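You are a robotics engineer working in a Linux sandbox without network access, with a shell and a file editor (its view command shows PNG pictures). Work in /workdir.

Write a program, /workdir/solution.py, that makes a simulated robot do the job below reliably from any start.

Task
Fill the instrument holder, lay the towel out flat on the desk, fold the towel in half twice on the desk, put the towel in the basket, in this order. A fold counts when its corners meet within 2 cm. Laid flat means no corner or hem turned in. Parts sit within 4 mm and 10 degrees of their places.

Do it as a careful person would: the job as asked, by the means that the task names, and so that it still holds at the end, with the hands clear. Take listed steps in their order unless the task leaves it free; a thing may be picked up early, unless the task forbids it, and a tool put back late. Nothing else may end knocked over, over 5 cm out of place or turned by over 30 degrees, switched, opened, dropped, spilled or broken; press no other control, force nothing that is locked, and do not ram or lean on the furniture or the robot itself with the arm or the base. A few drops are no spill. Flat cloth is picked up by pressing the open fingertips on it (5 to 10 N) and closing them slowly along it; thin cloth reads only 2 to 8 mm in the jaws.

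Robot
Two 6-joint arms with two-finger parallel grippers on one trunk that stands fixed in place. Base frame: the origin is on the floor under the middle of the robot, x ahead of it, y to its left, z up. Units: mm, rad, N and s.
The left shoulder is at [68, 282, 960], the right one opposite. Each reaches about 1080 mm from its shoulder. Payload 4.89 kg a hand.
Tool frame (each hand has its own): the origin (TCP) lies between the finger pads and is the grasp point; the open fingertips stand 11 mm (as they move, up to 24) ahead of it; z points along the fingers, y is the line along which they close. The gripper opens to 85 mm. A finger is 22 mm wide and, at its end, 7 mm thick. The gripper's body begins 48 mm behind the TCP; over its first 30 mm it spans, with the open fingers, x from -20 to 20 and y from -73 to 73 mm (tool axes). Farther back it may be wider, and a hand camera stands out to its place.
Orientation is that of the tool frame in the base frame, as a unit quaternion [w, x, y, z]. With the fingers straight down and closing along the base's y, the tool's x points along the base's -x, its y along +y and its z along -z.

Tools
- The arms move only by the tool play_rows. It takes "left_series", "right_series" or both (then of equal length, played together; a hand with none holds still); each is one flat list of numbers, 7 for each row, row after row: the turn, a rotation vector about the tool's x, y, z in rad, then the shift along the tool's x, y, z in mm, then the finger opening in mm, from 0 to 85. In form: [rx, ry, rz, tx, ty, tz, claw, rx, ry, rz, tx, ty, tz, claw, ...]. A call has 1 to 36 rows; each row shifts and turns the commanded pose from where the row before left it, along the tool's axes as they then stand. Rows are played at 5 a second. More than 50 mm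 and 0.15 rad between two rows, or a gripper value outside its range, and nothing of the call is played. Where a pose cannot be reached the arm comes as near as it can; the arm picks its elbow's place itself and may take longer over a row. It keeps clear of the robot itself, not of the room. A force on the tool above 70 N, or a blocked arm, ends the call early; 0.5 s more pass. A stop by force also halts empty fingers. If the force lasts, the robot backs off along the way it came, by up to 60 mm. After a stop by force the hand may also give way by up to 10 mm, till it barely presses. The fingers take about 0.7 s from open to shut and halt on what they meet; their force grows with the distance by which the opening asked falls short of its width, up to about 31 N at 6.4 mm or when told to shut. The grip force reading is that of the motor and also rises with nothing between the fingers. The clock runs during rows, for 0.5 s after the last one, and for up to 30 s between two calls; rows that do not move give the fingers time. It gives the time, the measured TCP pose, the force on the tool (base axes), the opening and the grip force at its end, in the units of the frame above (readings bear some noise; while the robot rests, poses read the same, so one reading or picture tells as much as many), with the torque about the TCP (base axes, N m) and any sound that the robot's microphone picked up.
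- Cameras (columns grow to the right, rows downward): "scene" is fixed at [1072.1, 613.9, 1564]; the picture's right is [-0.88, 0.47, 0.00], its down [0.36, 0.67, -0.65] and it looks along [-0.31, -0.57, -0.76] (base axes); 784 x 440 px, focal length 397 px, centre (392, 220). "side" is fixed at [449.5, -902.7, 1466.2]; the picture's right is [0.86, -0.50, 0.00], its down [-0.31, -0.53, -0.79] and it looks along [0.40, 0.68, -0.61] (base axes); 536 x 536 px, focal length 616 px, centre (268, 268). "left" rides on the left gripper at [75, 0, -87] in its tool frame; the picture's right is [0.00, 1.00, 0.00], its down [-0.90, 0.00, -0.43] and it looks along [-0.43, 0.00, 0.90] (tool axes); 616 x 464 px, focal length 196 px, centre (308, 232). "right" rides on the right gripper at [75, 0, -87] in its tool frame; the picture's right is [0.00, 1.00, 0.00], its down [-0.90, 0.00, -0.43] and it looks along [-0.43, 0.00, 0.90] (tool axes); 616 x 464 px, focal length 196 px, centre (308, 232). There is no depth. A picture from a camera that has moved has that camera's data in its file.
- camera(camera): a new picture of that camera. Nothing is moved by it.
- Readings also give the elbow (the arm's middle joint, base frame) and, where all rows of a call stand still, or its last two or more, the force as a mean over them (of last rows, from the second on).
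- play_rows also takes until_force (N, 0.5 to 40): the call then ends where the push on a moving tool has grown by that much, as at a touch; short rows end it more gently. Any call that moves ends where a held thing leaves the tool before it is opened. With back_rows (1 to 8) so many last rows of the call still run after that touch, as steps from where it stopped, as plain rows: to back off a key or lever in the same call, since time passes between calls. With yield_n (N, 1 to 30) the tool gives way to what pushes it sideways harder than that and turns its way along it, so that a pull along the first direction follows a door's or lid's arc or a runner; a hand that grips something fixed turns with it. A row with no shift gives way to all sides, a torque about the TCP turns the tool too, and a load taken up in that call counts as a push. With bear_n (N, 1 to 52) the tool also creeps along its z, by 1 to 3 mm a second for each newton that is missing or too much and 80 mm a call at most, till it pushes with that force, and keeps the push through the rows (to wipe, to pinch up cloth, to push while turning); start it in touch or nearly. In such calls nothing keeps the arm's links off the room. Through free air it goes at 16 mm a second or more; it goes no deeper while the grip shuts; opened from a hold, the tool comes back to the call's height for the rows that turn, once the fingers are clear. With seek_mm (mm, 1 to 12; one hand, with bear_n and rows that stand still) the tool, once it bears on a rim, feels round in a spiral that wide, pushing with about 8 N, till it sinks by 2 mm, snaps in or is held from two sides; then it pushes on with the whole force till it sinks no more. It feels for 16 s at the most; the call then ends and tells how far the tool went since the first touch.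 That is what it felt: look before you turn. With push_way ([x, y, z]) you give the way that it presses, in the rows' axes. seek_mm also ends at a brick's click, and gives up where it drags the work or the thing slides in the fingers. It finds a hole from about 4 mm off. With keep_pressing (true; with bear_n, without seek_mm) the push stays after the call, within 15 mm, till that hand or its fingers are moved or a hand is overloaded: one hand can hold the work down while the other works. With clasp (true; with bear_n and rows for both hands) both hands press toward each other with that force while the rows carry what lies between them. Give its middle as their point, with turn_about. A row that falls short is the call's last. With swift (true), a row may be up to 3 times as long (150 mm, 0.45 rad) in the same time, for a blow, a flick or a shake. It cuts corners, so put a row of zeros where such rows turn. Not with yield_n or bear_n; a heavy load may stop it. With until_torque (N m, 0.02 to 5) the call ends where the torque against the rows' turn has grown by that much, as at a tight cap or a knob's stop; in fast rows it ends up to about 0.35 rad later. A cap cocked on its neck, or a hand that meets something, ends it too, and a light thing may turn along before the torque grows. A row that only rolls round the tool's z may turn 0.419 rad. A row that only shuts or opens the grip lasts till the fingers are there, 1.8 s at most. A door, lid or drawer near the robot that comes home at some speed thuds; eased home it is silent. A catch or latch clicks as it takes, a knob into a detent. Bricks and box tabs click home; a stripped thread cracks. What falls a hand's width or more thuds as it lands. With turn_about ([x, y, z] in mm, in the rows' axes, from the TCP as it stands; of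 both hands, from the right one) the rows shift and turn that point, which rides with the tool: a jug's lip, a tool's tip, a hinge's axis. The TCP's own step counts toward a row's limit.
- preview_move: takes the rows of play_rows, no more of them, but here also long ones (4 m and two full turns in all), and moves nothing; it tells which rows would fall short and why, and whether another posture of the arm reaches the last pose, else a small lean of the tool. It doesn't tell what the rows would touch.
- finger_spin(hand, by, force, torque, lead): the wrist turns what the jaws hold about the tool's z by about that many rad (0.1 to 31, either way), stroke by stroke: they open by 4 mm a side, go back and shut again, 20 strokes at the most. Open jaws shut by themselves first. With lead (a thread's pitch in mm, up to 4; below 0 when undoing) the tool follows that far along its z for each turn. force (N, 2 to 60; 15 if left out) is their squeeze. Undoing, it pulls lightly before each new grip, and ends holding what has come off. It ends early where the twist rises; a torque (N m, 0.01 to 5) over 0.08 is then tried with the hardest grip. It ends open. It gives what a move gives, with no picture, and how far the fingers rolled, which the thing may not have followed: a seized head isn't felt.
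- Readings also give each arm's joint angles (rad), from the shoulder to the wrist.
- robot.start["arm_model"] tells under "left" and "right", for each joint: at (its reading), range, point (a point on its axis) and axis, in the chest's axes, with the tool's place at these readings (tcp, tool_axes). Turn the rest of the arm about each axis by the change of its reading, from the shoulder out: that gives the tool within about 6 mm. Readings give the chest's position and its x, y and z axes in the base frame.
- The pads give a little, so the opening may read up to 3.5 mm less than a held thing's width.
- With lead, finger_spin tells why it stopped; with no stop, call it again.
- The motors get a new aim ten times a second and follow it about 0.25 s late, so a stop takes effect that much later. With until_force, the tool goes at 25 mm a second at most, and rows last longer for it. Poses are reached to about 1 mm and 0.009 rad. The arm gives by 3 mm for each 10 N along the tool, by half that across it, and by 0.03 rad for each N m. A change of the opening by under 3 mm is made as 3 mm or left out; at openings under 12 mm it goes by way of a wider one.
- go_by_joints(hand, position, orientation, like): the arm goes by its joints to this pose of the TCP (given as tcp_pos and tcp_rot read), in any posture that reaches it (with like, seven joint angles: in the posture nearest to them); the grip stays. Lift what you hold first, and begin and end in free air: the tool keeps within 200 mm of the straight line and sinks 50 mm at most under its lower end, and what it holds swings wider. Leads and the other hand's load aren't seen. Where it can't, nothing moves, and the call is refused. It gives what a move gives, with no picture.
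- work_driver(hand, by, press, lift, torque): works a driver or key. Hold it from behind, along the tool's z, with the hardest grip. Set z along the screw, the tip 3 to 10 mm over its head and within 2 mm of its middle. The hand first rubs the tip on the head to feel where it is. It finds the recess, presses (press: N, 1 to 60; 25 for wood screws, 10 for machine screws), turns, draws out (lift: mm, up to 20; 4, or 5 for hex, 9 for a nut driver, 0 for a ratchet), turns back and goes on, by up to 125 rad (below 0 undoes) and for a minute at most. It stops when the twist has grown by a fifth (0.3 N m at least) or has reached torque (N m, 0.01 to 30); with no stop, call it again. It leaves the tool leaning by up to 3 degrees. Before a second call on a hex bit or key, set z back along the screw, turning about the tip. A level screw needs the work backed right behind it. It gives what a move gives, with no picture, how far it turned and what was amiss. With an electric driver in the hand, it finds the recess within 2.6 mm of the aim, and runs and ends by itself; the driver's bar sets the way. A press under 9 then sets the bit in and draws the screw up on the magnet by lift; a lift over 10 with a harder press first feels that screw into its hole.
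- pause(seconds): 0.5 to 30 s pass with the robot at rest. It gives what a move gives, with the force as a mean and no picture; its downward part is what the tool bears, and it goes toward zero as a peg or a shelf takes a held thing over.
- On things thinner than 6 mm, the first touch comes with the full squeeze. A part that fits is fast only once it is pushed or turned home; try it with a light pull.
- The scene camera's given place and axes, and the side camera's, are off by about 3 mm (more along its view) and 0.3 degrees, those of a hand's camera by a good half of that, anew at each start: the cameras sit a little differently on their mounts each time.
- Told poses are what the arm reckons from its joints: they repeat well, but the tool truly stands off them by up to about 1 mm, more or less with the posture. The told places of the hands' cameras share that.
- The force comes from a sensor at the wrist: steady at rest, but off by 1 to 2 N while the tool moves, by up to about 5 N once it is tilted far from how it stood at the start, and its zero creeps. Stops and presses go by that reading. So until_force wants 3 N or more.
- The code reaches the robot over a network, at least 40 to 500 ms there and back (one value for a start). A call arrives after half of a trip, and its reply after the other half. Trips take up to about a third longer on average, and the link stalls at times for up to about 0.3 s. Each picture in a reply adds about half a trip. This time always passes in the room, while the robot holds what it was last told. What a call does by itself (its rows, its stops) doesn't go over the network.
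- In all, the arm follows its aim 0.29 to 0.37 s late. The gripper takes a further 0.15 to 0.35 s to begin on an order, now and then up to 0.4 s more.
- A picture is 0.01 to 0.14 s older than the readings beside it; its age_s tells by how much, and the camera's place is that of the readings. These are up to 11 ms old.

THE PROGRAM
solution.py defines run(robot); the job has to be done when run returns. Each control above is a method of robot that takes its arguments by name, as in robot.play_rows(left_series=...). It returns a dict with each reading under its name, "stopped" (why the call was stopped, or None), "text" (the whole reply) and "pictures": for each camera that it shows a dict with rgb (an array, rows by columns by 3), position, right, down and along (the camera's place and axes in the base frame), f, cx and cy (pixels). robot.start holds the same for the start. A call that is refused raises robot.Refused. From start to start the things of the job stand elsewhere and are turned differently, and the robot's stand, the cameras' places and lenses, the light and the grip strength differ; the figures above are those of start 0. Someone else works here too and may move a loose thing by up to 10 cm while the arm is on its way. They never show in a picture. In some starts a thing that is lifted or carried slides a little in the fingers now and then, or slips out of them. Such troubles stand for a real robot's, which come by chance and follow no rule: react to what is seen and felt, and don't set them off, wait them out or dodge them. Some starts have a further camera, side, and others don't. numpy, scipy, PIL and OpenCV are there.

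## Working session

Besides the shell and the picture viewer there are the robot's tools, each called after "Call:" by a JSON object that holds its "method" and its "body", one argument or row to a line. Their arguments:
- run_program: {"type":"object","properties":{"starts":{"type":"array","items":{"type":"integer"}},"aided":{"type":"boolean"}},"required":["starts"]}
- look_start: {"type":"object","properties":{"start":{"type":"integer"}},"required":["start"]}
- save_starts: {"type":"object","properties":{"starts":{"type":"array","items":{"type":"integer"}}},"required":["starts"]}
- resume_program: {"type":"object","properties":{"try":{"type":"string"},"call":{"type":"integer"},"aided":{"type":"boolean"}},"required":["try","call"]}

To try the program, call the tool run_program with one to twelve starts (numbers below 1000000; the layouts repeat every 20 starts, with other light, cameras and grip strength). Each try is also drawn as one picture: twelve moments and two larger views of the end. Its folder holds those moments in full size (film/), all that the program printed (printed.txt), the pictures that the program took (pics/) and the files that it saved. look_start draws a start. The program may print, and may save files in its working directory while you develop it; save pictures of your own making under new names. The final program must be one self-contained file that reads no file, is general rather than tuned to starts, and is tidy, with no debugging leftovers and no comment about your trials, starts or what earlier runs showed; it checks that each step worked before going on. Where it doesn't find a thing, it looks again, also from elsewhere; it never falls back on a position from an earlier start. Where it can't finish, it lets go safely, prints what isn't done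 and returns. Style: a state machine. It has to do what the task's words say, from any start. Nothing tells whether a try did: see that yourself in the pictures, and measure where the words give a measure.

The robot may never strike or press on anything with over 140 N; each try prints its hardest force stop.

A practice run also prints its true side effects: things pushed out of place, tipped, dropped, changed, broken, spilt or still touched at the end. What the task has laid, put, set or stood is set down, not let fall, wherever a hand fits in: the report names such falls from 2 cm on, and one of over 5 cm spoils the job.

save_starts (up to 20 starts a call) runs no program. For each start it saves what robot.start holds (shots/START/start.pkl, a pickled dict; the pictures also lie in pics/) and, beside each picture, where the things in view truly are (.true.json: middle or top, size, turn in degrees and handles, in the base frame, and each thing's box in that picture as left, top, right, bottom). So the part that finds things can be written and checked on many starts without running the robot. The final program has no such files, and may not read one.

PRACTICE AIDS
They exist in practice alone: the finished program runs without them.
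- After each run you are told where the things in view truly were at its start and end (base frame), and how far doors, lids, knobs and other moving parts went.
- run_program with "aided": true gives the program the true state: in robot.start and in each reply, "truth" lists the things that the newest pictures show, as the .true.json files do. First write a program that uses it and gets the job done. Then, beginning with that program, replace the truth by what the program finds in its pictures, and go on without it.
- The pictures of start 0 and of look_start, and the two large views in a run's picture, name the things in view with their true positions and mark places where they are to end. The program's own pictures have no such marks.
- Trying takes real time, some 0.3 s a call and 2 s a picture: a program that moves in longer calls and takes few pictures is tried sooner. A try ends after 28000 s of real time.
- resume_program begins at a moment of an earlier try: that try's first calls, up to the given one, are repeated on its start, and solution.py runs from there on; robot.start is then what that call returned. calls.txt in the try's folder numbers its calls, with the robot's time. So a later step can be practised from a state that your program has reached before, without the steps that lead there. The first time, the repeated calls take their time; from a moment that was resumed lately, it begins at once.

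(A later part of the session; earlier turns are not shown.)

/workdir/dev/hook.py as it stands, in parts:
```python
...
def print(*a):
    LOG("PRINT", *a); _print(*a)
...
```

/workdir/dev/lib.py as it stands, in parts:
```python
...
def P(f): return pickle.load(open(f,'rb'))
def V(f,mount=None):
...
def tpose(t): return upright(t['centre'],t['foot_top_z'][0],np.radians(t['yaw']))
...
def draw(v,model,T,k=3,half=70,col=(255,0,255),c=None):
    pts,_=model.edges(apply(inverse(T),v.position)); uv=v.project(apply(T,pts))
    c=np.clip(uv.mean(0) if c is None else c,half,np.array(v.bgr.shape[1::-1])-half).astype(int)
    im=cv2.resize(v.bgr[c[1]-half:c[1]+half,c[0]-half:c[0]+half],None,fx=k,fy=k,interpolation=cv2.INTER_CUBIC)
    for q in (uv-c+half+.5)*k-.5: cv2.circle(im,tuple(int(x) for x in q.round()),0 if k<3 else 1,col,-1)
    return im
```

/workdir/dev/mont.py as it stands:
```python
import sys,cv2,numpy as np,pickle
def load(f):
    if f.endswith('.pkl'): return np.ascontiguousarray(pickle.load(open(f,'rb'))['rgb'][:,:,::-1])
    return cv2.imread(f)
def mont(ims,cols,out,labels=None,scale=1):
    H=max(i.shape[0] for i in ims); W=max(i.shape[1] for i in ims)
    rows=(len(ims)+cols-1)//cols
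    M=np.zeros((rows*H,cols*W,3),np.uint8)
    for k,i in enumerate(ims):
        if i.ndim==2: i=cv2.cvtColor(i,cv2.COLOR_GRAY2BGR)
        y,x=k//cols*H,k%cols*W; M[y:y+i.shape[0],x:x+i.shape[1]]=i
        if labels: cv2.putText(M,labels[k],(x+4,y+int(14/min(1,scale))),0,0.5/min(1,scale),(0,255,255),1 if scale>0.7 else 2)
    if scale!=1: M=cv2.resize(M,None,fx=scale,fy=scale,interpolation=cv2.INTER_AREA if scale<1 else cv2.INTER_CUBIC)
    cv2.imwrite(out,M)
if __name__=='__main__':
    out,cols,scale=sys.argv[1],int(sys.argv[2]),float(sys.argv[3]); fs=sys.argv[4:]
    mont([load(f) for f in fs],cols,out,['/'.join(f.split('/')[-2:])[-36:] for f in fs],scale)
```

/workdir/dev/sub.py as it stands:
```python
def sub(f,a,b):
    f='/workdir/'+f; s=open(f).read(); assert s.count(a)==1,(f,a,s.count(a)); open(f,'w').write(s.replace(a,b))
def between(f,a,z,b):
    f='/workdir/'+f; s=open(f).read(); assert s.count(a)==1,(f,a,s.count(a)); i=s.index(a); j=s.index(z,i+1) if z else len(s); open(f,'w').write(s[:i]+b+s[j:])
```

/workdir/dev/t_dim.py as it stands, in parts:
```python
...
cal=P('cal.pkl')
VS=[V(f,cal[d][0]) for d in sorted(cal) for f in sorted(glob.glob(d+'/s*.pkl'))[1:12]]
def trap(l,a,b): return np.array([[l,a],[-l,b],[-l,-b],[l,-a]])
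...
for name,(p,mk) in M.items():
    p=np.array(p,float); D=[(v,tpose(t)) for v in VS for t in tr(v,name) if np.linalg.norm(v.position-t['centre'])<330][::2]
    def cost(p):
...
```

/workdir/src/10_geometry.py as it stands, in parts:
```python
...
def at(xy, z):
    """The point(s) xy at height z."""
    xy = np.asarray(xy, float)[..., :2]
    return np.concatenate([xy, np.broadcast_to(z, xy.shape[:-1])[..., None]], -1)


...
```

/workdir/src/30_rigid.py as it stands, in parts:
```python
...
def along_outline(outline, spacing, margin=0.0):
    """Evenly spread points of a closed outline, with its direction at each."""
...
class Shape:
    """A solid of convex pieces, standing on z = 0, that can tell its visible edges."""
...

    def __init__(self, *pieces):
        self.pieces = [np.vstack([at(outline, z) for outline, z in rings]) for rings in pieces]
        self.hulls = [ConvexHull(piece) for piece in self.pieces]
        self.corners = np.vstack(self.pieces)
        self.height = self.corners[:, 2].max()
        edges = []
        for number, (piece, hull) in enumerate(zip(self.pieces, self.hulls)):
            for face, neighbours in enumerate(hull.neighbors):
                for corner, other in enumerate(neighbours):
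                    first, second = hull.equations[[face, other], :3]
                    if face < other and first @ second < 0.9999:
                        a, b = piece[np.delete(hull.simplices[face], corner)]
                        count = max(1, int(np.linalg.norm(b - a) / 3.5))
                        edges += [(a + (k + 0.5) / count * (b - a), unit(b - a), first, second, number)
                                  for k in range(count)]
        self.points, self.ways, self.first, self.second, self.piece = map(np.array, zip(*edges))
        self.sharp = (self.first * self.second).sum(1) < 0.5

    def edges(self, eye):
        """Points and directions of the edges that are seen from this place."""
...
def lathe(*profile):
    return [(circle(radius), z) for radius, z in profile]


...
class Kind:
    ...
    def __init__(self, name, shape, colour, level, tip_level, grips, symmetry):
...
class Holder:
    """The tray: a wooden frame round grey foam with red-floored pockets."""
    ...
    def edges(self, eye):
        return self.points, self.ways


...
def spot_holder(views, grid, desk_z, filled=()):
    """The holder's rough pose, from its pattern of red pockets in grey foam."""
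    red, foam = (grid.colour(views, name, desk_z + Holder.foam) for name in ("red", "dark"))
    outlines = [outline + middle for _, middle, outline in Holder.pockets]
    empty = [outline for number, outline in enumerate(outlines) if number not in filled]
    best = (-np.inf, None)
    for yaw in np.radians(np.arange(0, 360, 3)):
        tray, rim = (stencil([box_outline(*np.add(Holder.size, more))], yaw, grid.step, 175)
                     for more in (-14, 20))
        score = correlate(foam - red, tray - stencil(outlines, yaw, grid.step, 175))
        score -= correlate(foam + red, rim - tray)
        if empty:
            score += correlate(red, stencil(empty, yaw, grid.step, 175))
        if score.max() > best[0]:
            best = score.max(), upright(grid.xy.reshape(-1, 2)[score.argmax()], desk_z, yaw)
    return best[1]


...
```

Call:
{"method": "run_program", "body": {
  "starts": [1,3,8,15,16,17],
  "aided": true
}}

```text
start 1: the program ran to its end; ended at 239 s after 126 calls; force stops 0; side effects: none; picture: runs/016_start1/film.png
truly, at the start (base frame, mm): instrument holder middle [903.0, 259.0, 751.0], turned -82.0 degrees; tone block middle [662.0, 372.0, 758.0], turned -89.0 degrees; cowbell middle [740.0, 400.0, 755.0], turned 86.0 degrees; pitch pipe middle [710.0, 158.0, 752.0], turned -119.0 degrees; hand bell middle [786.0, -9.0, 786.0], turned 29.0 degrees; tube shaker middle [749.0, 314.0, 775.0], turned 97.0 degrees; tube shaker middle [624.0, 52.0, 775.0], turned -138.0 degrees; towel middle [778.0, -102.0, 763.0], its own corners [[838.0, -114.0, 743.0], [882.0, -15.0, 754.0], [761.0, -6.0, 762.0], [628.0, -220.0, 751.0]], 23% lying open; desk top [940.0, -100.0, 740.0], turned -90.0 degrees; basket top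 [790.0, -470.0, 744.0], turned -90.0 degrees
truly, at the end (base frame, mm): instrument holder middle [903.0, 259.0, 751.0], turned -82.0 degrees; tone block middle [959.0, 307.0, 764.0], turned 98.0 degrees; cowbell middle [837.0, 305.0, 761.0], turned -83.0 degrees; pitch pipe middle [853.0, 196.0, 758.0], turned -110.0 degrees; hand bell middle [903.0, 286.0, 792.0], turned 37.0 degrees; tube shaker middle [976.0, 203.0, 781.0], turned 91.0 degrees; tube shaker middle [917.0, 194.0, 781.0], turned -130.0 degrees; towel middle [778.0, -102.0, 763.0], its own corners [[838.0, -114.0, 743.0], [882.0, -15.0, 754.0], [771.0, -7.0, 745.0], [628.0, -220.0, 751.0]], 23% lying open; desk top [940.0, -100.0, 740.0], turned -90.0 degrees; basket top [790.0, -470.0, 744.0], turned -90.0 degrees
place part: a move ended early: stopped in row 4 (left hand): the held thing left the tool; the commanded pose is now the measured one

start 3: the program ran to its end; ended at 279 s after 162 calls; force stops 0; side effects: none; picture: runs/016_start3/film.png
truly, at the start (base frame, mm): instrument holder middle [925.0, 287.0, 751.0], turned -86.0 degrees; tone block middle [659.0, 267.0, 758.0], turned -108.0 degrees; cowbell middle [753.0, 386.0, 755.0], turned 134.0 degrees; pitch pipe middle [862.0, 100.0, 752.0], turned 142.0 degrees; hand bell middle [643.0, -83.0, 786.0], turned 28.0 degrees; tube shaker middle [661.0, 166.0, 775.0], turned 170.0 degrees; tube shaker middle [649.0, 77.0, 775.0], turned -165.0 degrees; towel middle [803.0, -158.0, 762.0], its own corners [[861.0, -176.0, 743.0], [916.0, -77.0, 749.0], [807.0, -72.0, 748.0], [652.0, -269.0, 755.0]], 23% lying open; desk top [940.0, -100.0, 740.0], turned -90.0 degrees; basket top [790.0, -470.0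, 744.0], turned -90.0 degrees; basket middle [790.0, -470.0, 760.0], turned -90.0 degrees
truly, at the end (base frame, mm): instrument holder middle [925.0, 287.0, 751.0], turned -86.0 degrees; tone block middle [983.0, 332.0, 764.0], turned -87.0 degrees; cowbell middle [830.0, 352.0, 777.0], turned -130.0 degrees; pitch pipe middle [862.0, 100.0, 752.0], turned 142.0 degrees; hand bell middle [643.0, -83.0, 786.0], turned 28.0 degrees; tube shaker middle [661.0, 166.0, 775.0], turned 170.0 degrees; tube shaker middle [649.0, 77.0, 775.0], turned -165.0 degrees; towel middle [803.0, -158.0, 762.0], its own corners [[861.0, -176.0, 743.0], [916.0, -77.0, 749.0], [807.0, -72.0, 748.0], [652.0, -269.0, 755.0]], 23% lying open; desk top [940.0, -100.0, 740.0], turned -90.0 degrees; basket top [790.0, -470.0, 744.0], turned -90.0 degrees; basket middle [790.0, -470.0, 760.0], turned -90.0 degrees
place part: a move ended early: stopped in row 17 (left hand): the held thing left the tool; the commanded pose is now the measured one
pick part: the cowbell is not where it was
pick part: the cowbell is not where it was
pick part: the cowbell is not where it was
pick part: the cowbell is not where it was
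pick part: the cowbell is not where it was
pick part: the cowbell is out of reach
pick part: the cowbell is not where it was
pick part: the cowbell is not where it was
pick part: the cowbell is not where it was
pick part: the cowbell is out of reach
Not done: gave up at the step 'check holder'.

start 8: the program ran to its end; ended at 233 s after 148 calls; force stops 0; side effects: none; picture: runs/016_start8/film.png
truly, at the start (base frame, mm): instrument holder middle [918.0, 191.0, 751.0], turned 110.0 degrees; tone block middle [644.0, 302.0, 758.0], turned 86.0 degrees; cowbell middle [817.0, 432.0, 755.0], turned -76.0 degrees; pitch pipe middle [711.0, 159.0, 752.0], turned 148.0 degrees; hand bell middle [695.0, -45.0, 786.0], turned -36.0 degrees; tube shaker middle [726.0, 286.0, 775.0], turned 65.0 degrees; tube shaker middle [721.0, 61.0, 775.0], turned -135.0 degrees; towel middle [833.0, -146.0, 764.0], its own corners [[897.0, -139.0, 743.0], [902.0, -29.0, 748.0], [796.0, -63.0, 743.0], [720.0, -301.0, 748.0]], 24% lying open; desk top [940.0, -100.0, 740.0], turned -90.0 degrees; basket top [790.0, -470.0, 744.0], turned -90.0 degrees; basket middle [790.0, -470.0, 760.0], turned -90.0 degrees
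truly, at the end (base frame, mm): instrument holder middle [918.0, 191.0, 751.0], turned 110.0 degrees; tone block middle [873.0, 132.0, 771.0], turned 110.0 degrees; cowbell middle [992.0, 161.0, 761.0], turned 110.0 degrees; pitch pipe middle [953.0, 265.0, 758.0], turned -176.0 degrees; hand bell middle [924.0, 167.0, 792.0], turned -15.0 degrees; tube shaker middle [833.0, 230.0, 781.0], turned 54.0 degrees; tube shaker middle [891.0, 251.0, 781.0], turned -127.0 degrees; towel middle [833.0, -146.0, 764.0], its own corners [[897.0, -139.0, 743.0], [902.0, -29.0, 748.0], [796.0, -63.0, 743.0], [720.0, -301.0, 748.0]], 24% lying open; desk top [940.0, -100.0, 740.0], turned -90.0 degrees; basket top [790.0, -470.0, 744.0], turned -90.0 degrees; basket middle [790.0, -470.0, 760.0], turned -90.0 degrees
place part: the tone block does not go into its pocket

start 15: the program ran to its end; ended at 271 s after 126 calls; force stops 0; side effects: none; picture: runs/016_start15/film.png
truly, at the start (base frame, mm): instrument holder middle [945.0, 222.0, 751.0], turned -88.0 degrees; tone block middle [733.0, 404.0, 758.0], turned 82.0 degrees; cowbell middle [773.0, 303.0, 755.0], turned -174.0 degrees; pitch pipe middle [782.0, 9.0, 752.0], turned 102.0 degrees; hand bell middle [742.0, 153.0, 786.0], turned -92.0 degrees; tube shaker middle [766.0, 83.0, 775.0], turned -121.0 degrees; tube shaker middle [653.0, 108.0, 775.0], turned 164.0 degrees; towel middle [777.0, -148.0, 764.0], its own corners [[834.0, -150.0, 743.0], [857.0, -42.0, 747.0], [759.0, -58.0, 747.0], [650.0, -288.0, 752.0]], 23% lying open; desk top [940.0, -100.0, 740.0], turned -90.0 degrees; basket top [790.0, -470.0, 744.0], turned -90.0 degrees; basket middle [790.0, -470.0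, 760.0], turned -90.0 degrees
truly, at the end (base frame, mm): instrument holder middle [945.0, 222.0, 751.0], turned -88.0 degrees; tone block middle [1004.0, 264.0, 764.0], turned 92.0 degrees; cowbell middle [884.0, 274.0, 761.0], turned -88.0 degrees; pitch pipe middle [888.0, 164.0, 758.0], turned 121.0 degrees; hand bell middle [947.0, 247.0, 792.0], turned -75.0 degrees; tube shaker middle [1012.0, 159.0, 781.0], turned -119.0 degrees; tube shaker middle [950.0, 156.0, 781.0], turned 158.0 degrees; towel middle [777.0, -148.0, 764.0], its own corners [[834.0, -150.0, 743.0], [857.0, -42.0, 747.0], [759.0, -58.0, 747.0], [650.0, -288.0, 752.0]], 23% lying open; desk top [940.0, -100.0, 740.0], turned -90.0 degrees; basket top [790.0, -470.0, 744.0], turned -90.0 degrees; basket middle [790.0, -470.0, 760.0], turned -90.0 degrees
place part: a move ended early: stopped in row 6 (left hand): the held thing left the tool; the commanded pose is now the measured one

start 16: the program ran to its end; ended at 252 s after 150 calls; force stops 0; side effects: none; picture: runs/016_start16/film.png
truly, at the start (base frame, mm): instrument holder middle [915.0, 157.0, 751.0], turned -71.0 degrees; tone block middle [702.0, 301.0, 758.0], turned 101.0 degrees; cowbell middle [646.0, 163.0, 755.0], turned 109.0 degrees; pitch pipe middle [693.0, -8.0, 752.0], turned -96.0 degrees; hand bell middle [740.0, 113.0, 786.0], turned -73.0 degrees; tube shaker middle [721.0, 188.0, 775.0], turned 117.0 degrees; tube shaker middle [641.0, 69.0, 775.0], turned -55.0 degrees; towel middle [822.0, -154.0, 763.0], its own corners [[882.0, -155.0, 743.0], [904.0, -48.0, 747.0], [806.0, -62.0, 747.0], [685.0, -286.0, 772.0]], 24% lying open; desk top [940.0, -100.0, 740.0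], turned -90.0 degrees; basket top [790.0, -470.0, 744.0], turned -90.0 degrees; basket middle [790.0, -470.0, 760.0], turned -90.0 degrees
truly, at the end (base frame, mm): instrument holder middle [915.0, 158.0, 751.0], turned -71.0 degrees; tone block middle [961.0, 216.0, 764.0], turned 109.0 degrees; cowbell middle [842.0, 189.0, 761.0], turned -72.0 degrees; pitch pipe middle [877.0, 85.0, 758.0], turned -76.0 degrees; hand bell middle [911.0, 182.0, 792.0], turned -70.0 degrees; tube shaker middle [997.0, 116.0, 781.0], turned 121.0 degrees; tube shaker middle [938.0, 96.0, 781.0], turned -53.0 degrees; towel middle [822.0, -154.0, 763.0], its own corners [[882.0, -155.0, 743.0], [904.0, -48.0, 747.0], [806.0, -62.0, 747.0], [685.0, -286.0, 772.0]], 24% lying open; desk top [940.0, -100.0, 740.0], turned -90.0 degrees; basket top [790.0, -470.0, 744.0], turned -90.0 degrees; basket middle [790.0, -470.0, 760.0], turned -90.0 degrees; leaflet middle [1158.0, 201.0, 873.0], turned -90.0 degrees
pick part: the pitch pipe is not where it was
pick part: the pitch pipe is not where it was
pick part: the pitch pipe is not where it was

start 17: the program ran to its end; ended at 177 s after 108 calls; force stops 0; side effects: none; picture: runs/016_start17/film.png
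truly, at the start (base frame, mm): instrument holder middle [934.0, 212.0, 751.0], turned -95.0 degrees; tone block middle [684.0, 358.0, 758.0], turned -89.0 degrees; cowbell middle [765.0, 309.0, 755.0], turned -82.0 degrees; pitch pipe middle [724.0, 196.0, 752.0], turned -172.0 degrees; hand bell middle [770.0, 104.0, 786.0], turned -29.0 degrees; tube shaker middle [666.0, -24.0, 775.0], turned -15.0 degrees; tube shaker middle [876.0, 467.0, 775.0], turned 59.0 degrees; towel middle [765.0, -145.0, 764.0], its own corners [[827.0, -146.0, 743.0], [850.0, -37.0, 749.0], [748.0, -56.0, 747.0], [628.0, -278.0, 746.0]], 24% lying open; desk top [940.0, -100.0, 740.0], turned -90.0 degrees; basket top [790.0, -470.0, 744.0], turned -90.0 degrees
truly, at the end (base frame, mm): instrument holder middle [934.0, 212.0, 751.0], turned -95.0 degrees; tone block middle [998.0, 246.0, 764.0], turned -95.0 degrees; cowbell middle [880.0, 271.0, 761.0], turned -95.0 degrees; pitch pipe middle [870.0, 162.0, 758.0], turned -160.0 degrees; hand bell middle [939.0, 236.0, 792.0], turned -18.0 degrees; tube shaker middle [931.0, 145.0, 781.0], turned 9.0 degrees; tube shaker middle [992.0, 140.0, 781.0], turned 39.0 degrees; towel middle [765.0, -145.0, 764.0], its own corners [[827.0, -146.0, 743.0], [850.0, -37.0, 749.0], [748.0, -56.0, 747.0], [628.0, -278.0, 746.0]], 24% lying open; desk top [940.0, -100.0, 740.0], turned -90.0 degrees; basket top [790.0, -470.0, 744.0], turned -90.0 degrees
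```

```bash
cd /workdir/runs && grep -v "snap" 016_start8/log.txt | cut -c1-190 | sed -n '5,14p;18,50p'; echo; grep -h -B4 -A4 "held thing left" 016_start{1,3,15}/log.txt | grep -v PRINT | cut -c1-150
```

```text
holder [916.8 191.6 738.8] 110.39 1.0
  #7 play_ t=16.5 rt=23 15  L [918.9, 391.0, 792.4] F[-0.1, 0.1, 0.1] w0.0 
  #8 play_ t=19.5 rt=27 17 {'until_force': 4} L [920.1, 390.9, 764.0] F[-0.1, 0.2, 1.1] w0.0 stopped in row 12 (left hand): the force on the tool changed by as much as was asked; the command
  #9 pause t=20.6 rt=28 0 {'seconds': 0.5} L [920.1, 390.9, 764.1] F[-0.01, 0.24, 0.69] w0.0 R [661.9, -374.0, 1079.2] F[-0.38, -0.3, -0.29] w85.2 
touch [920 391] seen z 738.81 felt 740.1 [-0.   0.2  0.7]
  #10 play_ t=21.9 rt=29 3  L [919.7, 390.3, 898.7] F[0.4, 0.1, -0.4] w0.0 
  #11 play_ t=26.6 rt=34 15  L [884.2, 226.6, 895.1] F[0.14, 0.49, -0.03] w84.8 
  #13 play_ t=30.4 rt=38 15  L [916.8, 191.7, 894.7] F[-0.26, 0.25, 0.07] w84.8 
  #15 play_ t=34.3 rt=42 15  L [883.7, 156.3, 895.9] F[0.2, 0.33, -0.05] w84.8 
  #17 play_ t=37.4 rt=45 11  L [852.4, 173.2, 894.5] F[0.35, 0.07, 0.01] w84.8 
plan tone block 6.21 lean 34.38 38 62
  #19 play_ t=42.9 rt=53 11  L [646.1, 312.4, 875.6] F[0.2, 0.7, -0.2] w62.0 
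refit tone block [-1.  -0.4] 0.91 err [ 0.4  0.1  0.6 -0.   0. ]
  #21 play_ t=47.6 rt=59 4 {'until_force': 8} L [645.0, 310.5, 783.4] F[-0.2, 0.8, 0.1] w62.0 
refit tone block [ 0.1 -0.7] 0.94 err [ 0.4 -0.6  0.6 -0.   0. ]
  #23 play_ t=48.7 rt=61 1  L [645.0, 310.5, 783.5] F[0.0, 1.1, -0.1] w62.0 
  #24 play_ t=50.8 rt=64 4  L [645.4, 309.9, 782.7] F[0.05, 1.12, 0.04] w38.0 
refit tone block [0.2 0.1] 0.92 err [-0.3 -0.5 -0.4 -0.5  0. ]
held [ 0.2 -0.5 -0.5] [ 0.5 -0.1 -0.5]
in hand [ 0.1 -0.1 -0.8] 0.27 0.87 true [ 0.  -0.5 -0.4 -0.   0. ]
STATE place part 0 50.8
  #26 play_ t=54.1 rt=70 12  L [870.7, 142.1, 823.4] F[-0.1, 0.7, -1.0] w38.0 
holder [917.2 192.2 740.1] 110.2 0.89
in hand [2.  0.1 2. ] -1.11 0.87 true [ 0.5 -0.6  2.3  0.4  1. ]
slide [1.9 0.2 2.8] [ 0.  -1.4  0. ]
  #29 play_ t=56.0 rt=75 3 {'until_force': 6} L [870.8, 142.0, 806.6] F[0.1, 0.7, -0.7] w38.0 
  #30 play_ t=57.4 rt=77 8 {'until_force': 5} L [870.5, 141.1, 805.0] F[0.2, 0.5, -1.4] w38.0 stopped in row 4 (left hand): the force on the tool changed by as much as was asked; the command
insert tone block (0, 0) 16.29 [ 0.2  0.5 -1.4]
  #31 play_ t=58.2 rt=78 1  L [870.6, 141.0, 808.4] F[0.0, 0.8, -1.8] w38.0 
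  #32 play_ t=59.4 rt=80 2 {'until_force': 6} L [869.8, 143.3, 807.3] F[-0.1, 0.5, -1.0] w38.0 
  #33 play_ t=61.0 rt=83 9 {'until_force': 5} L [869.9, 142.7, 801.0] F[0.1, 0.8, -1.3] w38.0 stopped in row 6 (left hand): the force on the tool changed by as much as was asked; the command
insert tone block (1.8, 0) 12.29 [ 0.1  0.8 -1.3]
  #34 play_ t=62.0 rt=84 1  L [870.1, 142.7, 805.4] F[0.0, 0.8, -1.3] w38.0 
  #35 play_ t=63.0 rt=85 2 {'until_force': 6} L [870.7, 140.4, 807.3] F[0.0, 1.0, -1.5] w38.0 
  #36 play_ t=64.9 rt=88 9 {'until_force': 5} L [871.0, 140.3, 799.2] F[0.5, 1.0, -0.8] w38.0 stopped in row 6 (left hand): the force on the tool changed by as much as was asked; the command
insert tone block (-1.8, 0) 10.49 [ 0.5  1.  -0.8]
  #37 play_ t=65.8 rt=90 1  L [871.0, 140.6, 803.3] F[0.1, 0.9, -1.5] w38.0 
  #38 play_ t=66.9 rt=91 2 {'until_force': 6} L [871.0, 141.7, 806.9] F[0.2, 0.8, -1.8] w38.0 
  #39 play_ t=68.7 rt=93 9 {'until_force': 5} L [872.0, 141.8, 798.5] F[0.2, 0.7, 0.5] w38.0 stopped in row 6 (left hand): the force on the tool changed by as much as was asked; the commande
insert tone block (0, 1.6) 9.79 [0.2 0.7 0.5]
  #40 play_ t=69.6 rt=94 1  L [872.0, 142.0, 802.6] F[-0.1, 0.6, -1.3] w38.0 
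  #41 play_ t=70.7 rt=96 2 {'until_force': 6} L [869.1, 140.5, 806.9] F[0.8, 0.8, -1.8] w38.0 
  #42 play_ t=72.6 rt=99 9 {'until_force': 5} L [868.9, 140.7, 797.8] F[0.5, 1.0, -1.0] w38.0 stopped in row 7 (left hand): the force on the tool changed by as much as was asked; the command

refit tube shaker [-0.1  0.4] 0.98 err [1.8 0.1 0.1 0.  0. ]
held [0.5 0.3 0.8] [0.2 0.4 0. ]
in hand [ 3.6  0.1 -2.2] -2.97 1.0 true [ 1.6 -0.1  0.1  0.   0. ]
STATE place part 4 162.2
  #82 play_ t=164.3 rt=230 12  L [777.6, 298.7, 921.5] F[-0.3, 0.6, 0.8] w25.5 stopped in row 4 (left hand): the held thing left the tool; the command
  #83 play_ t=166.2 rt=232 3  L [777.6, 298.7, 921.3] F[-0.03, 0.18, 0.45] w39.5 
  #84 play_ t=167.3 rt=233 1  L [777.6, 298.6, 921.3] F[-0.01, 0.19, 0.44] w39.5 
  #85 play_ t=168.7 rt=234 3  R [628.3, -204.2, 1089.1] F[-0.27, 0.37, 0.18] w85.0 
  #86 play_ t=169.8 rt=236 1  R [628.3, -204.2, 1089.1] F[-0.25, 0.37, 0.2] w85.0 
--
refit cowbell [0.1 0.5] 0.85 err [-0.4  0.2  0.3  1.3  0. ]
held [ 1.1 -0.5  0. ] [-0.3 -0.4  0.8]
in hand [-2.2  0.   0.6] 4.4 0.97 true [ 0.  -0.1  0.3  0.5  0. ]
STATE place part 1 83.2
  #40 play_ t=87.3 rt=110 21  L [846.9, 344.9, 813.4] F[0.0, -0.1, 0.0] w62.1 stopped in row 17 (left hand): the held thing left the tool; the command
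  #41 play_ t=89.2 rt=112 3  L [847.0, 344.9, 813.2] F[-0.22, 0.08, 0.05] w75.9 
  #42 play_ t=90.3 rt=113 2  L [846.8, 344.9, 900.2] F[0.9, -0.1, 0.0] w76.4 
  #43 play_ t=91.7 rt=114 3  R [704.1, -247.8, 1011.4] F[0.08, -0.31, -0.33] w85.1 
  #44 play_ t=92.6 rt=115 1  R [704.1, -247.8, 1011.4] F[0.09, -0.37, -0.3] w85.1 
--
refit tube shaker [1.3 0.3] 0.95 err [ 1.5 -0.  -0.8  0.   0. ]
held [-1.7  0.3  0.2] [-0.2  0.   0.3]
in hand [-1.   0.1  1.3] 0.58 0.98 true [ 1.4 -0.5 -0.8  0.   0. ]
STATE place part 5 208.5
  #96 play_ t=211.3 rt=285 14  L [726.9, 122.3, 920.7] F[-0.5, 0.1, 0.0] w25.6 stopped in row 6 (left hand): the held thing left the tool; the command
  #97 play_ t=213.5 rt=288 3  L [726.8, 122.1, 920.6] F[-0.35, -0.21, -0.07] w39.6 
  #98 play_ t=214.9 rt=289 1  L [726.8, 122.1, 920.7] F[-0.36, -0.2, -0.1] w39.6 
  #99 play_ t=216.7 rt=291 3  R [632.2, -215.7, 989.2] F[-0.51, 0.23, -0.1] w85.2 
  #100 play_ t=218.0 rt=293 1  R [632.2, -215.7, 989.2] F[-0.49, 0.21, -0.14] w85.2 
```

```bash
cd /workdir/runs && grep -h "^touch\|^calib\|^edge" 016_*/log.txt | paste - - - ; grep -h "^insert" 016_start{1,15,16,17}/log.txt | cut -c8- | paste - - -; grep -h "^refit pitch" 016_*/log.txt | cut -c18- | paste - - -
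```

```text
touch [884 448] seen z 736.48 felt 740.1 [-0.7  0.4  0.7]	calibrated [-1.6  0.1 -1.8] [903.2 258.4 740.1] 1.0	edge 593.42
touch [929 409] seen z 741.78 felt 739.2 [-0.1 -0.1  0.3]	calibrated [-0.1 -3.9  2.7] [945.  222.2 739.3] 1.0	edge 593.13
touch [857 331] seen z 735.81 felt 740.5 [-0.2 -0.   0.3]	calibrated [ 1.1  0.8 -3.3] [914.3 156.3 740.5] 1.0	edge 592.99
touch [782 445] seen z 739.14 felt 739.8 [ 0.7 -0.1  0.1]	calibrated [-0.3 -0.3  0.6] [933.7 211.1 739.8] 1.0	edge 592.7
touch [743 217] seen z 740.21 felt 740.3 [-0.   0.3  1.1]	calibrated [-0.4 -0.   0.8] [923.8 286.8 740.3] 1.0	edge 592.16
touch [920 391] seen z 738.81 felt 740.1 [-0.   0.2  0.7]	calibrated [0.1 0.6 0.6] [917.8 192.1 740.1] 1.0	edge 593.41
tone block (0, 0) 0.12 [-0.7  0.1  2.8]	cowbell (0, 0) 0.04 [-0.4  0.5  0.9]	pitch pipe (0, 0) 2.32 [-0.6  0.1  2.2]
hand bell (0, 0) -0.08 [-0.1  0.6  0.5]	tube shaker (0, 0) 0.13 [-0.9 -0.2  3.2]	tube shaker (0, 0) -0.08 [ 0.2 -0.3  1.2]
tone block (0, 0) 1.51 [ 0.  -1.1  0.9]	cowbell (0, 0) 0.01 [0.8 0.  3.2]	pitch pipe (0, 0) 3.11 [ 0.3 -0.3  1.4]
hand bell (0, 0) -0.09 [-0.5 -0.4  2.6]	tube shaker (0, 0) -0.09 [-0.5  0.   3.3]	tube shaker (0, 0) -0.09 [1.9 0.3 3.4]
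tone block (0, 0) 0.24 [0.1 0.9 2.1]	cowbell (0, 0) 0.24 [-0.1 -0.3  0.8]	pitch pipe (0, 0) 2.04 [0.3 0.2 0.2]
hand bell (0, 0) 0.04 [-0.7  0.3  3.9]	tube shaker (0, 0) 0.42 [ 0.6 -0.6  3.1]	tube shaker (0, 0) 0.25 [-1.1  0.3  3.7]
tone block (0, 0) 2.59 [ 0.8 -0.1 -0.5]	cowbell (0, 0) 0.08 [0.6 0.7 0.3]	pitch pipe (0, 0) 2.68 [-0.2  0.1  0.1]
hand bell (0, 0) -0.22 [ 0.  -0.5  3.3]	tube shaker (0, 0) -0.02 [-0.1 -0.2  3.1]	tube shaker (0, 0) -0.12 [-0.1  0.8  3.7]
[2.1 0.6] 0.68 err [2.6 0.1 0.1 0.  0. ]	[-3.   0.3] 0.79 err [-0.4  0.4  0.1  0.   0. ]	[-0.  -0.6] 0.85 err [-0.4 -0.2  0.1  0.   0. ]
[ 0.4 -1.4] 0.84 err [ 0.9 -0.  -0.8  0.   0. ]	[ 0.1 -0. ] 0.79 err [ 1.  -0.  -0.8  0.   0. ]	[-0.3  0.5] 0.86 err [ 0.7  0.4 -0.8  0.   0. ]
[ 3.  -0.7] 0.61 err [ 3.7 -1.9  0.5  0.   0. ]	[-1.2  0.5] 0.5 err [ 2.5 -1.4  0.5  0.   0. ]	[ 2.6 -0.6] 0.6 err [ 3.4 -1.7  0.5  0.   0. ]
[-0.7  0.3] 0.45 err [ 2.8 -1.4  0.5  0.   0. ]	[2.6 0.2] 0.58 err [ 3.3 -1.5  0.5  0.   0. ]	[-0.8 -0. ] 0.44 err [ 2.6 -1.5  0.5  0.   0. ]
[ 2.6 -0.5] 0.6 err [ 3.2 -1.8  0.5  0.   0. ]	[-3.   0.9] 0.89 err [ 0.2 -0.9  0.5  0.   0. ]	[-0.4  0.3] 0.92 err [-0.2 -0.6  0.5  0.   0. ]
[ 1.1 -0.5] 0.71 err [ 2.7 -1.9 -0.2  0.   0. ]	[-2.1  1.1] 0.78 err [ 0.5 -0.8 -0.2  0.   0. ]	[0.5 0. ] 0.85 err [ 1.  -0.8 -0.2  0.   0. ]
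[ 1.7 -0.6] 0.64 err [2.6 0.1 0.1 0.  0. ]	[-2.5  0.6] 0.8 err [0.1 0.7 0.1 0.  0. ]	[-0.3  0. ] 0.9 err [-0.2  0.7  0.1  0.   0. ]
```

```bash
cd /workdir/runs && grep "^insert tone\|^seated tone\|PRINT" 016_start8/log.txt | cut -c1-150; grep -h "^slide" 016_start{1,3,8,15,16,17}/log.txt | cut -c7- | paste - - - -; cd ../dev; cat > t.py <<'E'
from lib import *
for d,n in (('1','tube shaker'),('15','tube shaker'),('3','cowbell')):
    last=None
    for f in sorted(glob.glob(f'/workdir/runs/016_start{d}/s*.pkl')):
        t=[(t['centre'],t['tilt']) for t in P(f)['truth'] if t['name']==n]
        if t!=last and len(t)==(2 if n[0]=='t' else 1): print(d,f[-13:],t); last=t
E
python3 t.py; ls ../runs/016_start3/*.pkl | wc -l;  python3 mont.py ../v/a.png 3 0.85 ../runs/016_start8/s01[14]_left.pkl ../runs/016_start3/s017_left.pkl
```

```text
insert tone block (0, 0) 16.29 [ 0.2  0.5 -1.4]
insert tone block (1.8, 0) 12.29 [ 0.1  0.8 -1.3]
insert tone block (-1.8, 0) 10.49 [ 0.5  1.  -0.8]
insert tone block (0, 1.6) 9.79 [0.2 0.7 0.5]
insert tone block (0, -1.6) 9.09 [ 0.5  1.  -1. ]
insert tone block (1.8, 1.6) 9.09 [ 0.  -0.3  0.5]
insert tone block (-1.8, -1.6) 8.69 [0.7 0.5 0.6]
insert tone block (1.8, -1.6) 8.99 [0.3 0.9 0.8]
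insert tone block (-1.8, 1.6) 8.79 [-0.7  0.6  0.3]
insert tone block (3.6, 0) 9.19 [0.  0.9 0.5]
insert tone block (-3.6, 0) 8.69 [-0.2  0.5  0.8]
PRINT place part: the tone block does not go into its pocket
seated tone block red 0.0 agree 0.73 [ 0.5 -0.   5.3] true [ 0.9  1.5 -6.4  0.3  8. ]
seated tone block red 0.0 agree 0.84 [ 2.3 -1.1  3.5] true [ 0.6  1.2 -6.4  0.1  8. ]
[-0.5 -0.1 -1. ] [0.  0.9 0. ]	[ 0.3 -0.1 -0.1] [ 0.  -0.5  0. ]	[-0.1  0.   0.1] [ 0.  -0.7  0. ]	[0.5 0.2 0.1] [ 0.  -0.3  0. ]
[0.8 0.1 2.1] [ 0.  -5.2  0. ]	[-1.1 -0.1  1.2] [ 0.  -1.8  0. ]	[ 0.  -0.2 -0.3] [0.  0.2 0. ]	[1.9 0.2 2.8] [ 0.  -1.4  0. ]
[0.3 0.  2.9] [ 0.  -1.6  0. ]	[-0.3  0.   0.5] [ 0.  -0.5  0. ]	[-0.2  0.1  0.3] [0.  0.3 0. ]	[-1.6  0.   1.7] [ 0.  -1.7  0. ]
[-0.5 -0.   0.9] [0. 0. 0.]	[-0.1 -0.1 -0.8] [0.  1.1 0. ]	[-0.9 -0.   0.4] [0.  0.7 0. ]	[-0.1 -0.1  0.1] [ 0.  -0.3  0. ]
[-0.8 -0.   0.7] [0.  0.5 0. ]	[ 4.3 -0.1 -1.7] [ 0.  -4.6  0. ]	[-5.6  0.1  3.3] [0.  1.2 0. ]	[-0.1 -0.1 -1.5] [0.  1.5 0. ]
[-1.8 -0.1 -0.4] [0.  4.1 0. ]	[ 0.2 -0.  -0.5] [0.  0.1 0. ]	[ 0.4 -0.1  0. ] [ 0.  -0.1  0. ]	[ 3.5 -0.  -1.1] [ 0.  -4.2  0. ]
[-1.7  0.1  1.7] [ 0.  -2.3  0. ]	[ 0.  -0.2 -0.3] [0.  0.5 0. ]	[0.  0.  0.2] [0.  0.1 0. ]	[-1.1  0.   1.1] [0. 3. 0.]
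[ 1.3  0.1 -1. ] [0.  3.7 0. ]	[ 3.9 -0.  -2. ] [ 0.  -4.4  0. ]	[-1.7  0.1  2.2] [ 0.  -1.5  0. ]	
1 s001_left.pkl [([749.0, 314.0, 775.0], 0), ([624.0, 52.0, 775.0], 0)]
1 s037_left.pkl [([975.0, 203.0, 818.0], 1), ([624.0, 52.0, 775.0], 0)]
1 s039_left.pkl [([976.0, 203.0, 781.0], 0), ([624.0, 52.0, 775.0], 0)]
1 s042_left.pkl [([976.0, 203.0, 781.0], 0), ([917.0, 193.0, 816.0], 1)]
1 s044_left.pkl [([976.0, 203.0, 781.0], 0), ([917.0, 194.0, 781.0], 0)]
15 s001_left.pkl [([766.0, 83.0, 775.0], 0), ([653.0, 108.0, 775.0], 0)]
15 s031_left.pkl [([1011.0, 159.0, 818.0], 0), ([653.0, 108.0, 775.0], 0)]
15 s033_left.pkl [([1012.0, 159.0, 781.0], 0), ([653.0, 108.0, 775.0], 0)]
15 s035_left.pkl [([1012.0, 159.0, 781.0], 0), ([653.0, 109.0, 775.0], 0)]
15 s036_left.pkl [([1012.0, 159.0, 781.0], 0), ([652.0, 109.0, 775.0], 0)]
15 s042_left.pkl [([1012.0, 159.0, 781.0], 0), ([950.0, 158.0, 817.0], 0)]
15 s044_left.pkl [([1012.0, 159.0, 781.0], 0), ([950.0, 156.0, 781.0], 0)]
3 s001_left.pkl [([753.0, 386.0, 755.0], 0)]
3 s016_left.pkl [([830.0, 352.0, 777.0], 0)]
54
```

View /workdir/v/a.png

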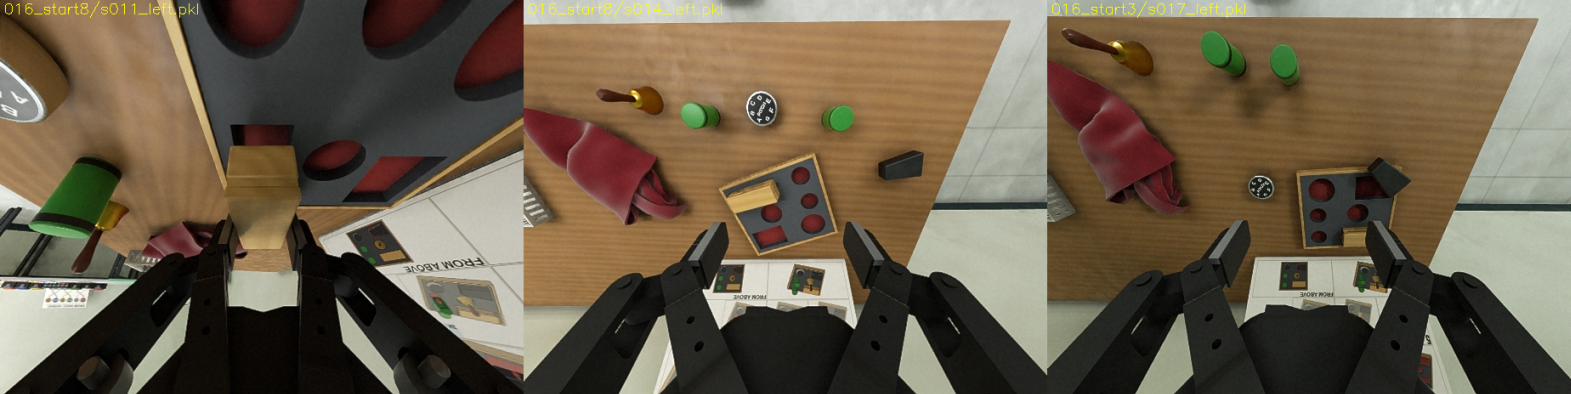

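```bash
cd /workdir/dev; grep -B7 "held thing left" ../runs/016_start{1,15}/log.txt | grep "play_" | cut -c28-140; grep -h "^#81\|^#80\|^#82" ../runs/016_start1/texts.txt | cut -c1-400; cat > t.py <<'E'
from lib import *
K={k.name:k for k in Holder.kinds}; ims=[]; seen=set()
for f in sorted(glob.glob('/workdir/runs/016_start17/s*.pkl')):
    v=V(f)
    for t in v.truth:
        if t['name'] in K and t['foot_top_z'][0]>760 and t['name'] not in seen:
            seen.add(t['name']); ims.append(draw(v,K[t['name']].shape,tpose(t),k=2,half=75)); print(f,t['name'],v.p['state']['left_grip_width'],v.p['state']['left_finger_force'])
mont([np.uint8(255*(i/255)**0.7) for i in ims],5,'/workdir/v/a.png')
E
python3 t.py
```

```text
  #79 play_ t=159.9 rt=223 1  L [748.4, 314.0, 805.9] F[-0.7, 0.0, 0.1] w59.8 
  #80 play_ t=162.2 rt=226 4  L [748.4, 314.0, 806.0] F[-0.51, -0.19, 0.53] w35.7 
  #82 play_ t=164.3 rt=230 12  L [777.6, 298.7, 921.5] F[-0.3, 0.6, 0.8] w25.5 stopped in row 4 (left hand): the 
-  #93 play_ t=206.0 rt=276 1  L [650.6, 109.5, 804.2] F[0.2, -0.1, 0.3] w60.8 
-  #94 play_ t=208.5 rt=280 4  L [650.5, 109.5, 804.2] F[0.02, 0.1, 0.46] w36.0 
:  #96 play_ t=211.3 rt=285 14  L [726.9, 122.3, 920.7] F[-0.5, 0.1, 0.0] w25.6 stopped in row 6 (left hand): the
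#80 clock: 162.2
#82 clock: 164.3
/workdir/runs/016_start17/s011_left.pkl tone block 38.1 28.5
/workdir/runs/016_start17/s016_left.pkl cowbell 72.2 28.2
/workdir/runs/016_start17/s021_left.pkl pitch pipe 52.5 30.3
/workdir/runs/016_start17/s026_left.pkl hand bell 15.5 29.3
/workdir/runs/016_start17/s031_left.pkl tube shaker 35.5 26.5
```

View /workdir/v/a.png

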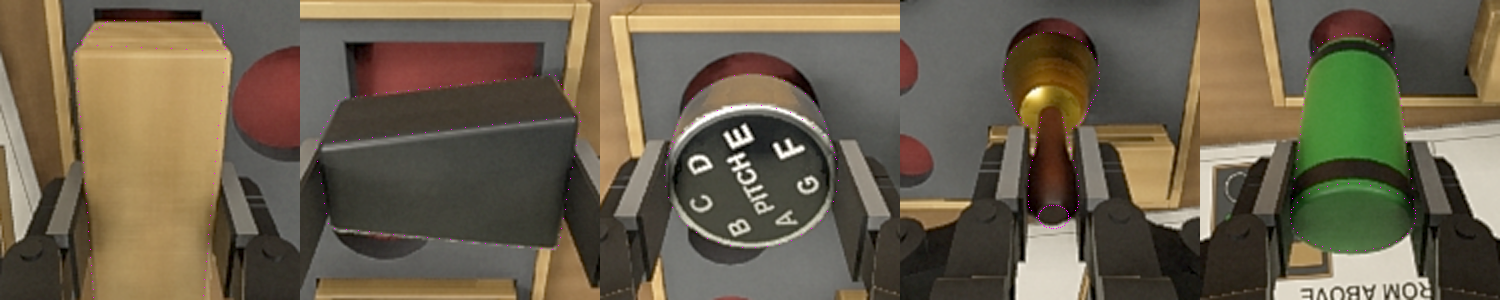

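```bash
cd /workdir/dev && python3 - <<'E'
from sub import *
sub('src/30_rigid.py',"    def __init__(self, *pieces):\n","    def __init__(self, *pieces, marks=()):\n        \"\"\"Pieces and marks are lists of (outline, height); a mark is a line on the first piece.\"\"\"\n")
sub('src/30_rigid.py','''        self.points, self.ways, self.first, self.second, self.piece = map(np.array, zip(*edges))
        self.sharp = (self.first * self.second).sum(1) < 0.5
''','''        faces = self.hulls[0].equations
        for outline, z in marks:
            for point, way in zip(*along_outline(at(outline, z), 3.5)):
                normal = faces[(faces @ np.r_[point, 1]).argmax(), :3]
                edges.append((point, way, normal, normal, 0))
        self.points, self.ways, self.first, self.second, self.piece = map(np.array, zip(*edges))
        self.sharp = ((self.first * self.second).sum(1) < 0.5) | (self.first == self.second).all(1)
''')
between('dev/t_dim.py',"M={","for name","""M={'pitch pipe':([27,27,22,24.5,23.5],lambda p:Shape(lathe((p[0],0),(p[1],p[2])),marks=lathe((p[3],p[4])))),
'tube shaker':([18,17.8,69,4,10,60,66],lambda p:Shape(lathe((p[0],0),(p[1],p[2])),marks=lathe(*[(18,z) for z in p[3:]]))),
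'hand bell':([23,22,4,15,26,9,35,7.5,78,92],lambda p:Shape(lathe((p[0],0),p[1:3],p[3:5],p[5:7],(5,37)),lathe((4,38),p[7:9],(7,86),(4,p[9])))),
}
""")
sub('dev/t_dim.py',"VS=[V(f,cal[d][0]) for d in sorted(cal) for f in sorted(glob.glob(d+'/s*.pkl'))[1:12]]","VS=[V(f) for d in (1,8,15,16,17) for f in sorted(glob.glob(f'/workdir/runs/016_start{d}/s*.pkl'))[7:]]")
sub('dev/t_dim.py',"<330][::2]","<230 and t['tilt']==0]; D=D[::1+len(D)//40]")
E
python3 t_dim.py
```

```text
pitch pipe 33 0.5383066031203967
pitch pipe [27.  26.7 22.  24.  23. ] 0.7027028734630693
tube shaker 32 0.5719910917905968
tube shaker [17.5 17.8 68.   2.7 10.  59.5 66.5] 0.66475842747436
hand bell 36 0.5852281674574771
hand bell [23.  20.2  3.5 15.  26.8  9.  35.   7.5 80.7 91. ] 0.6852533079763787
```

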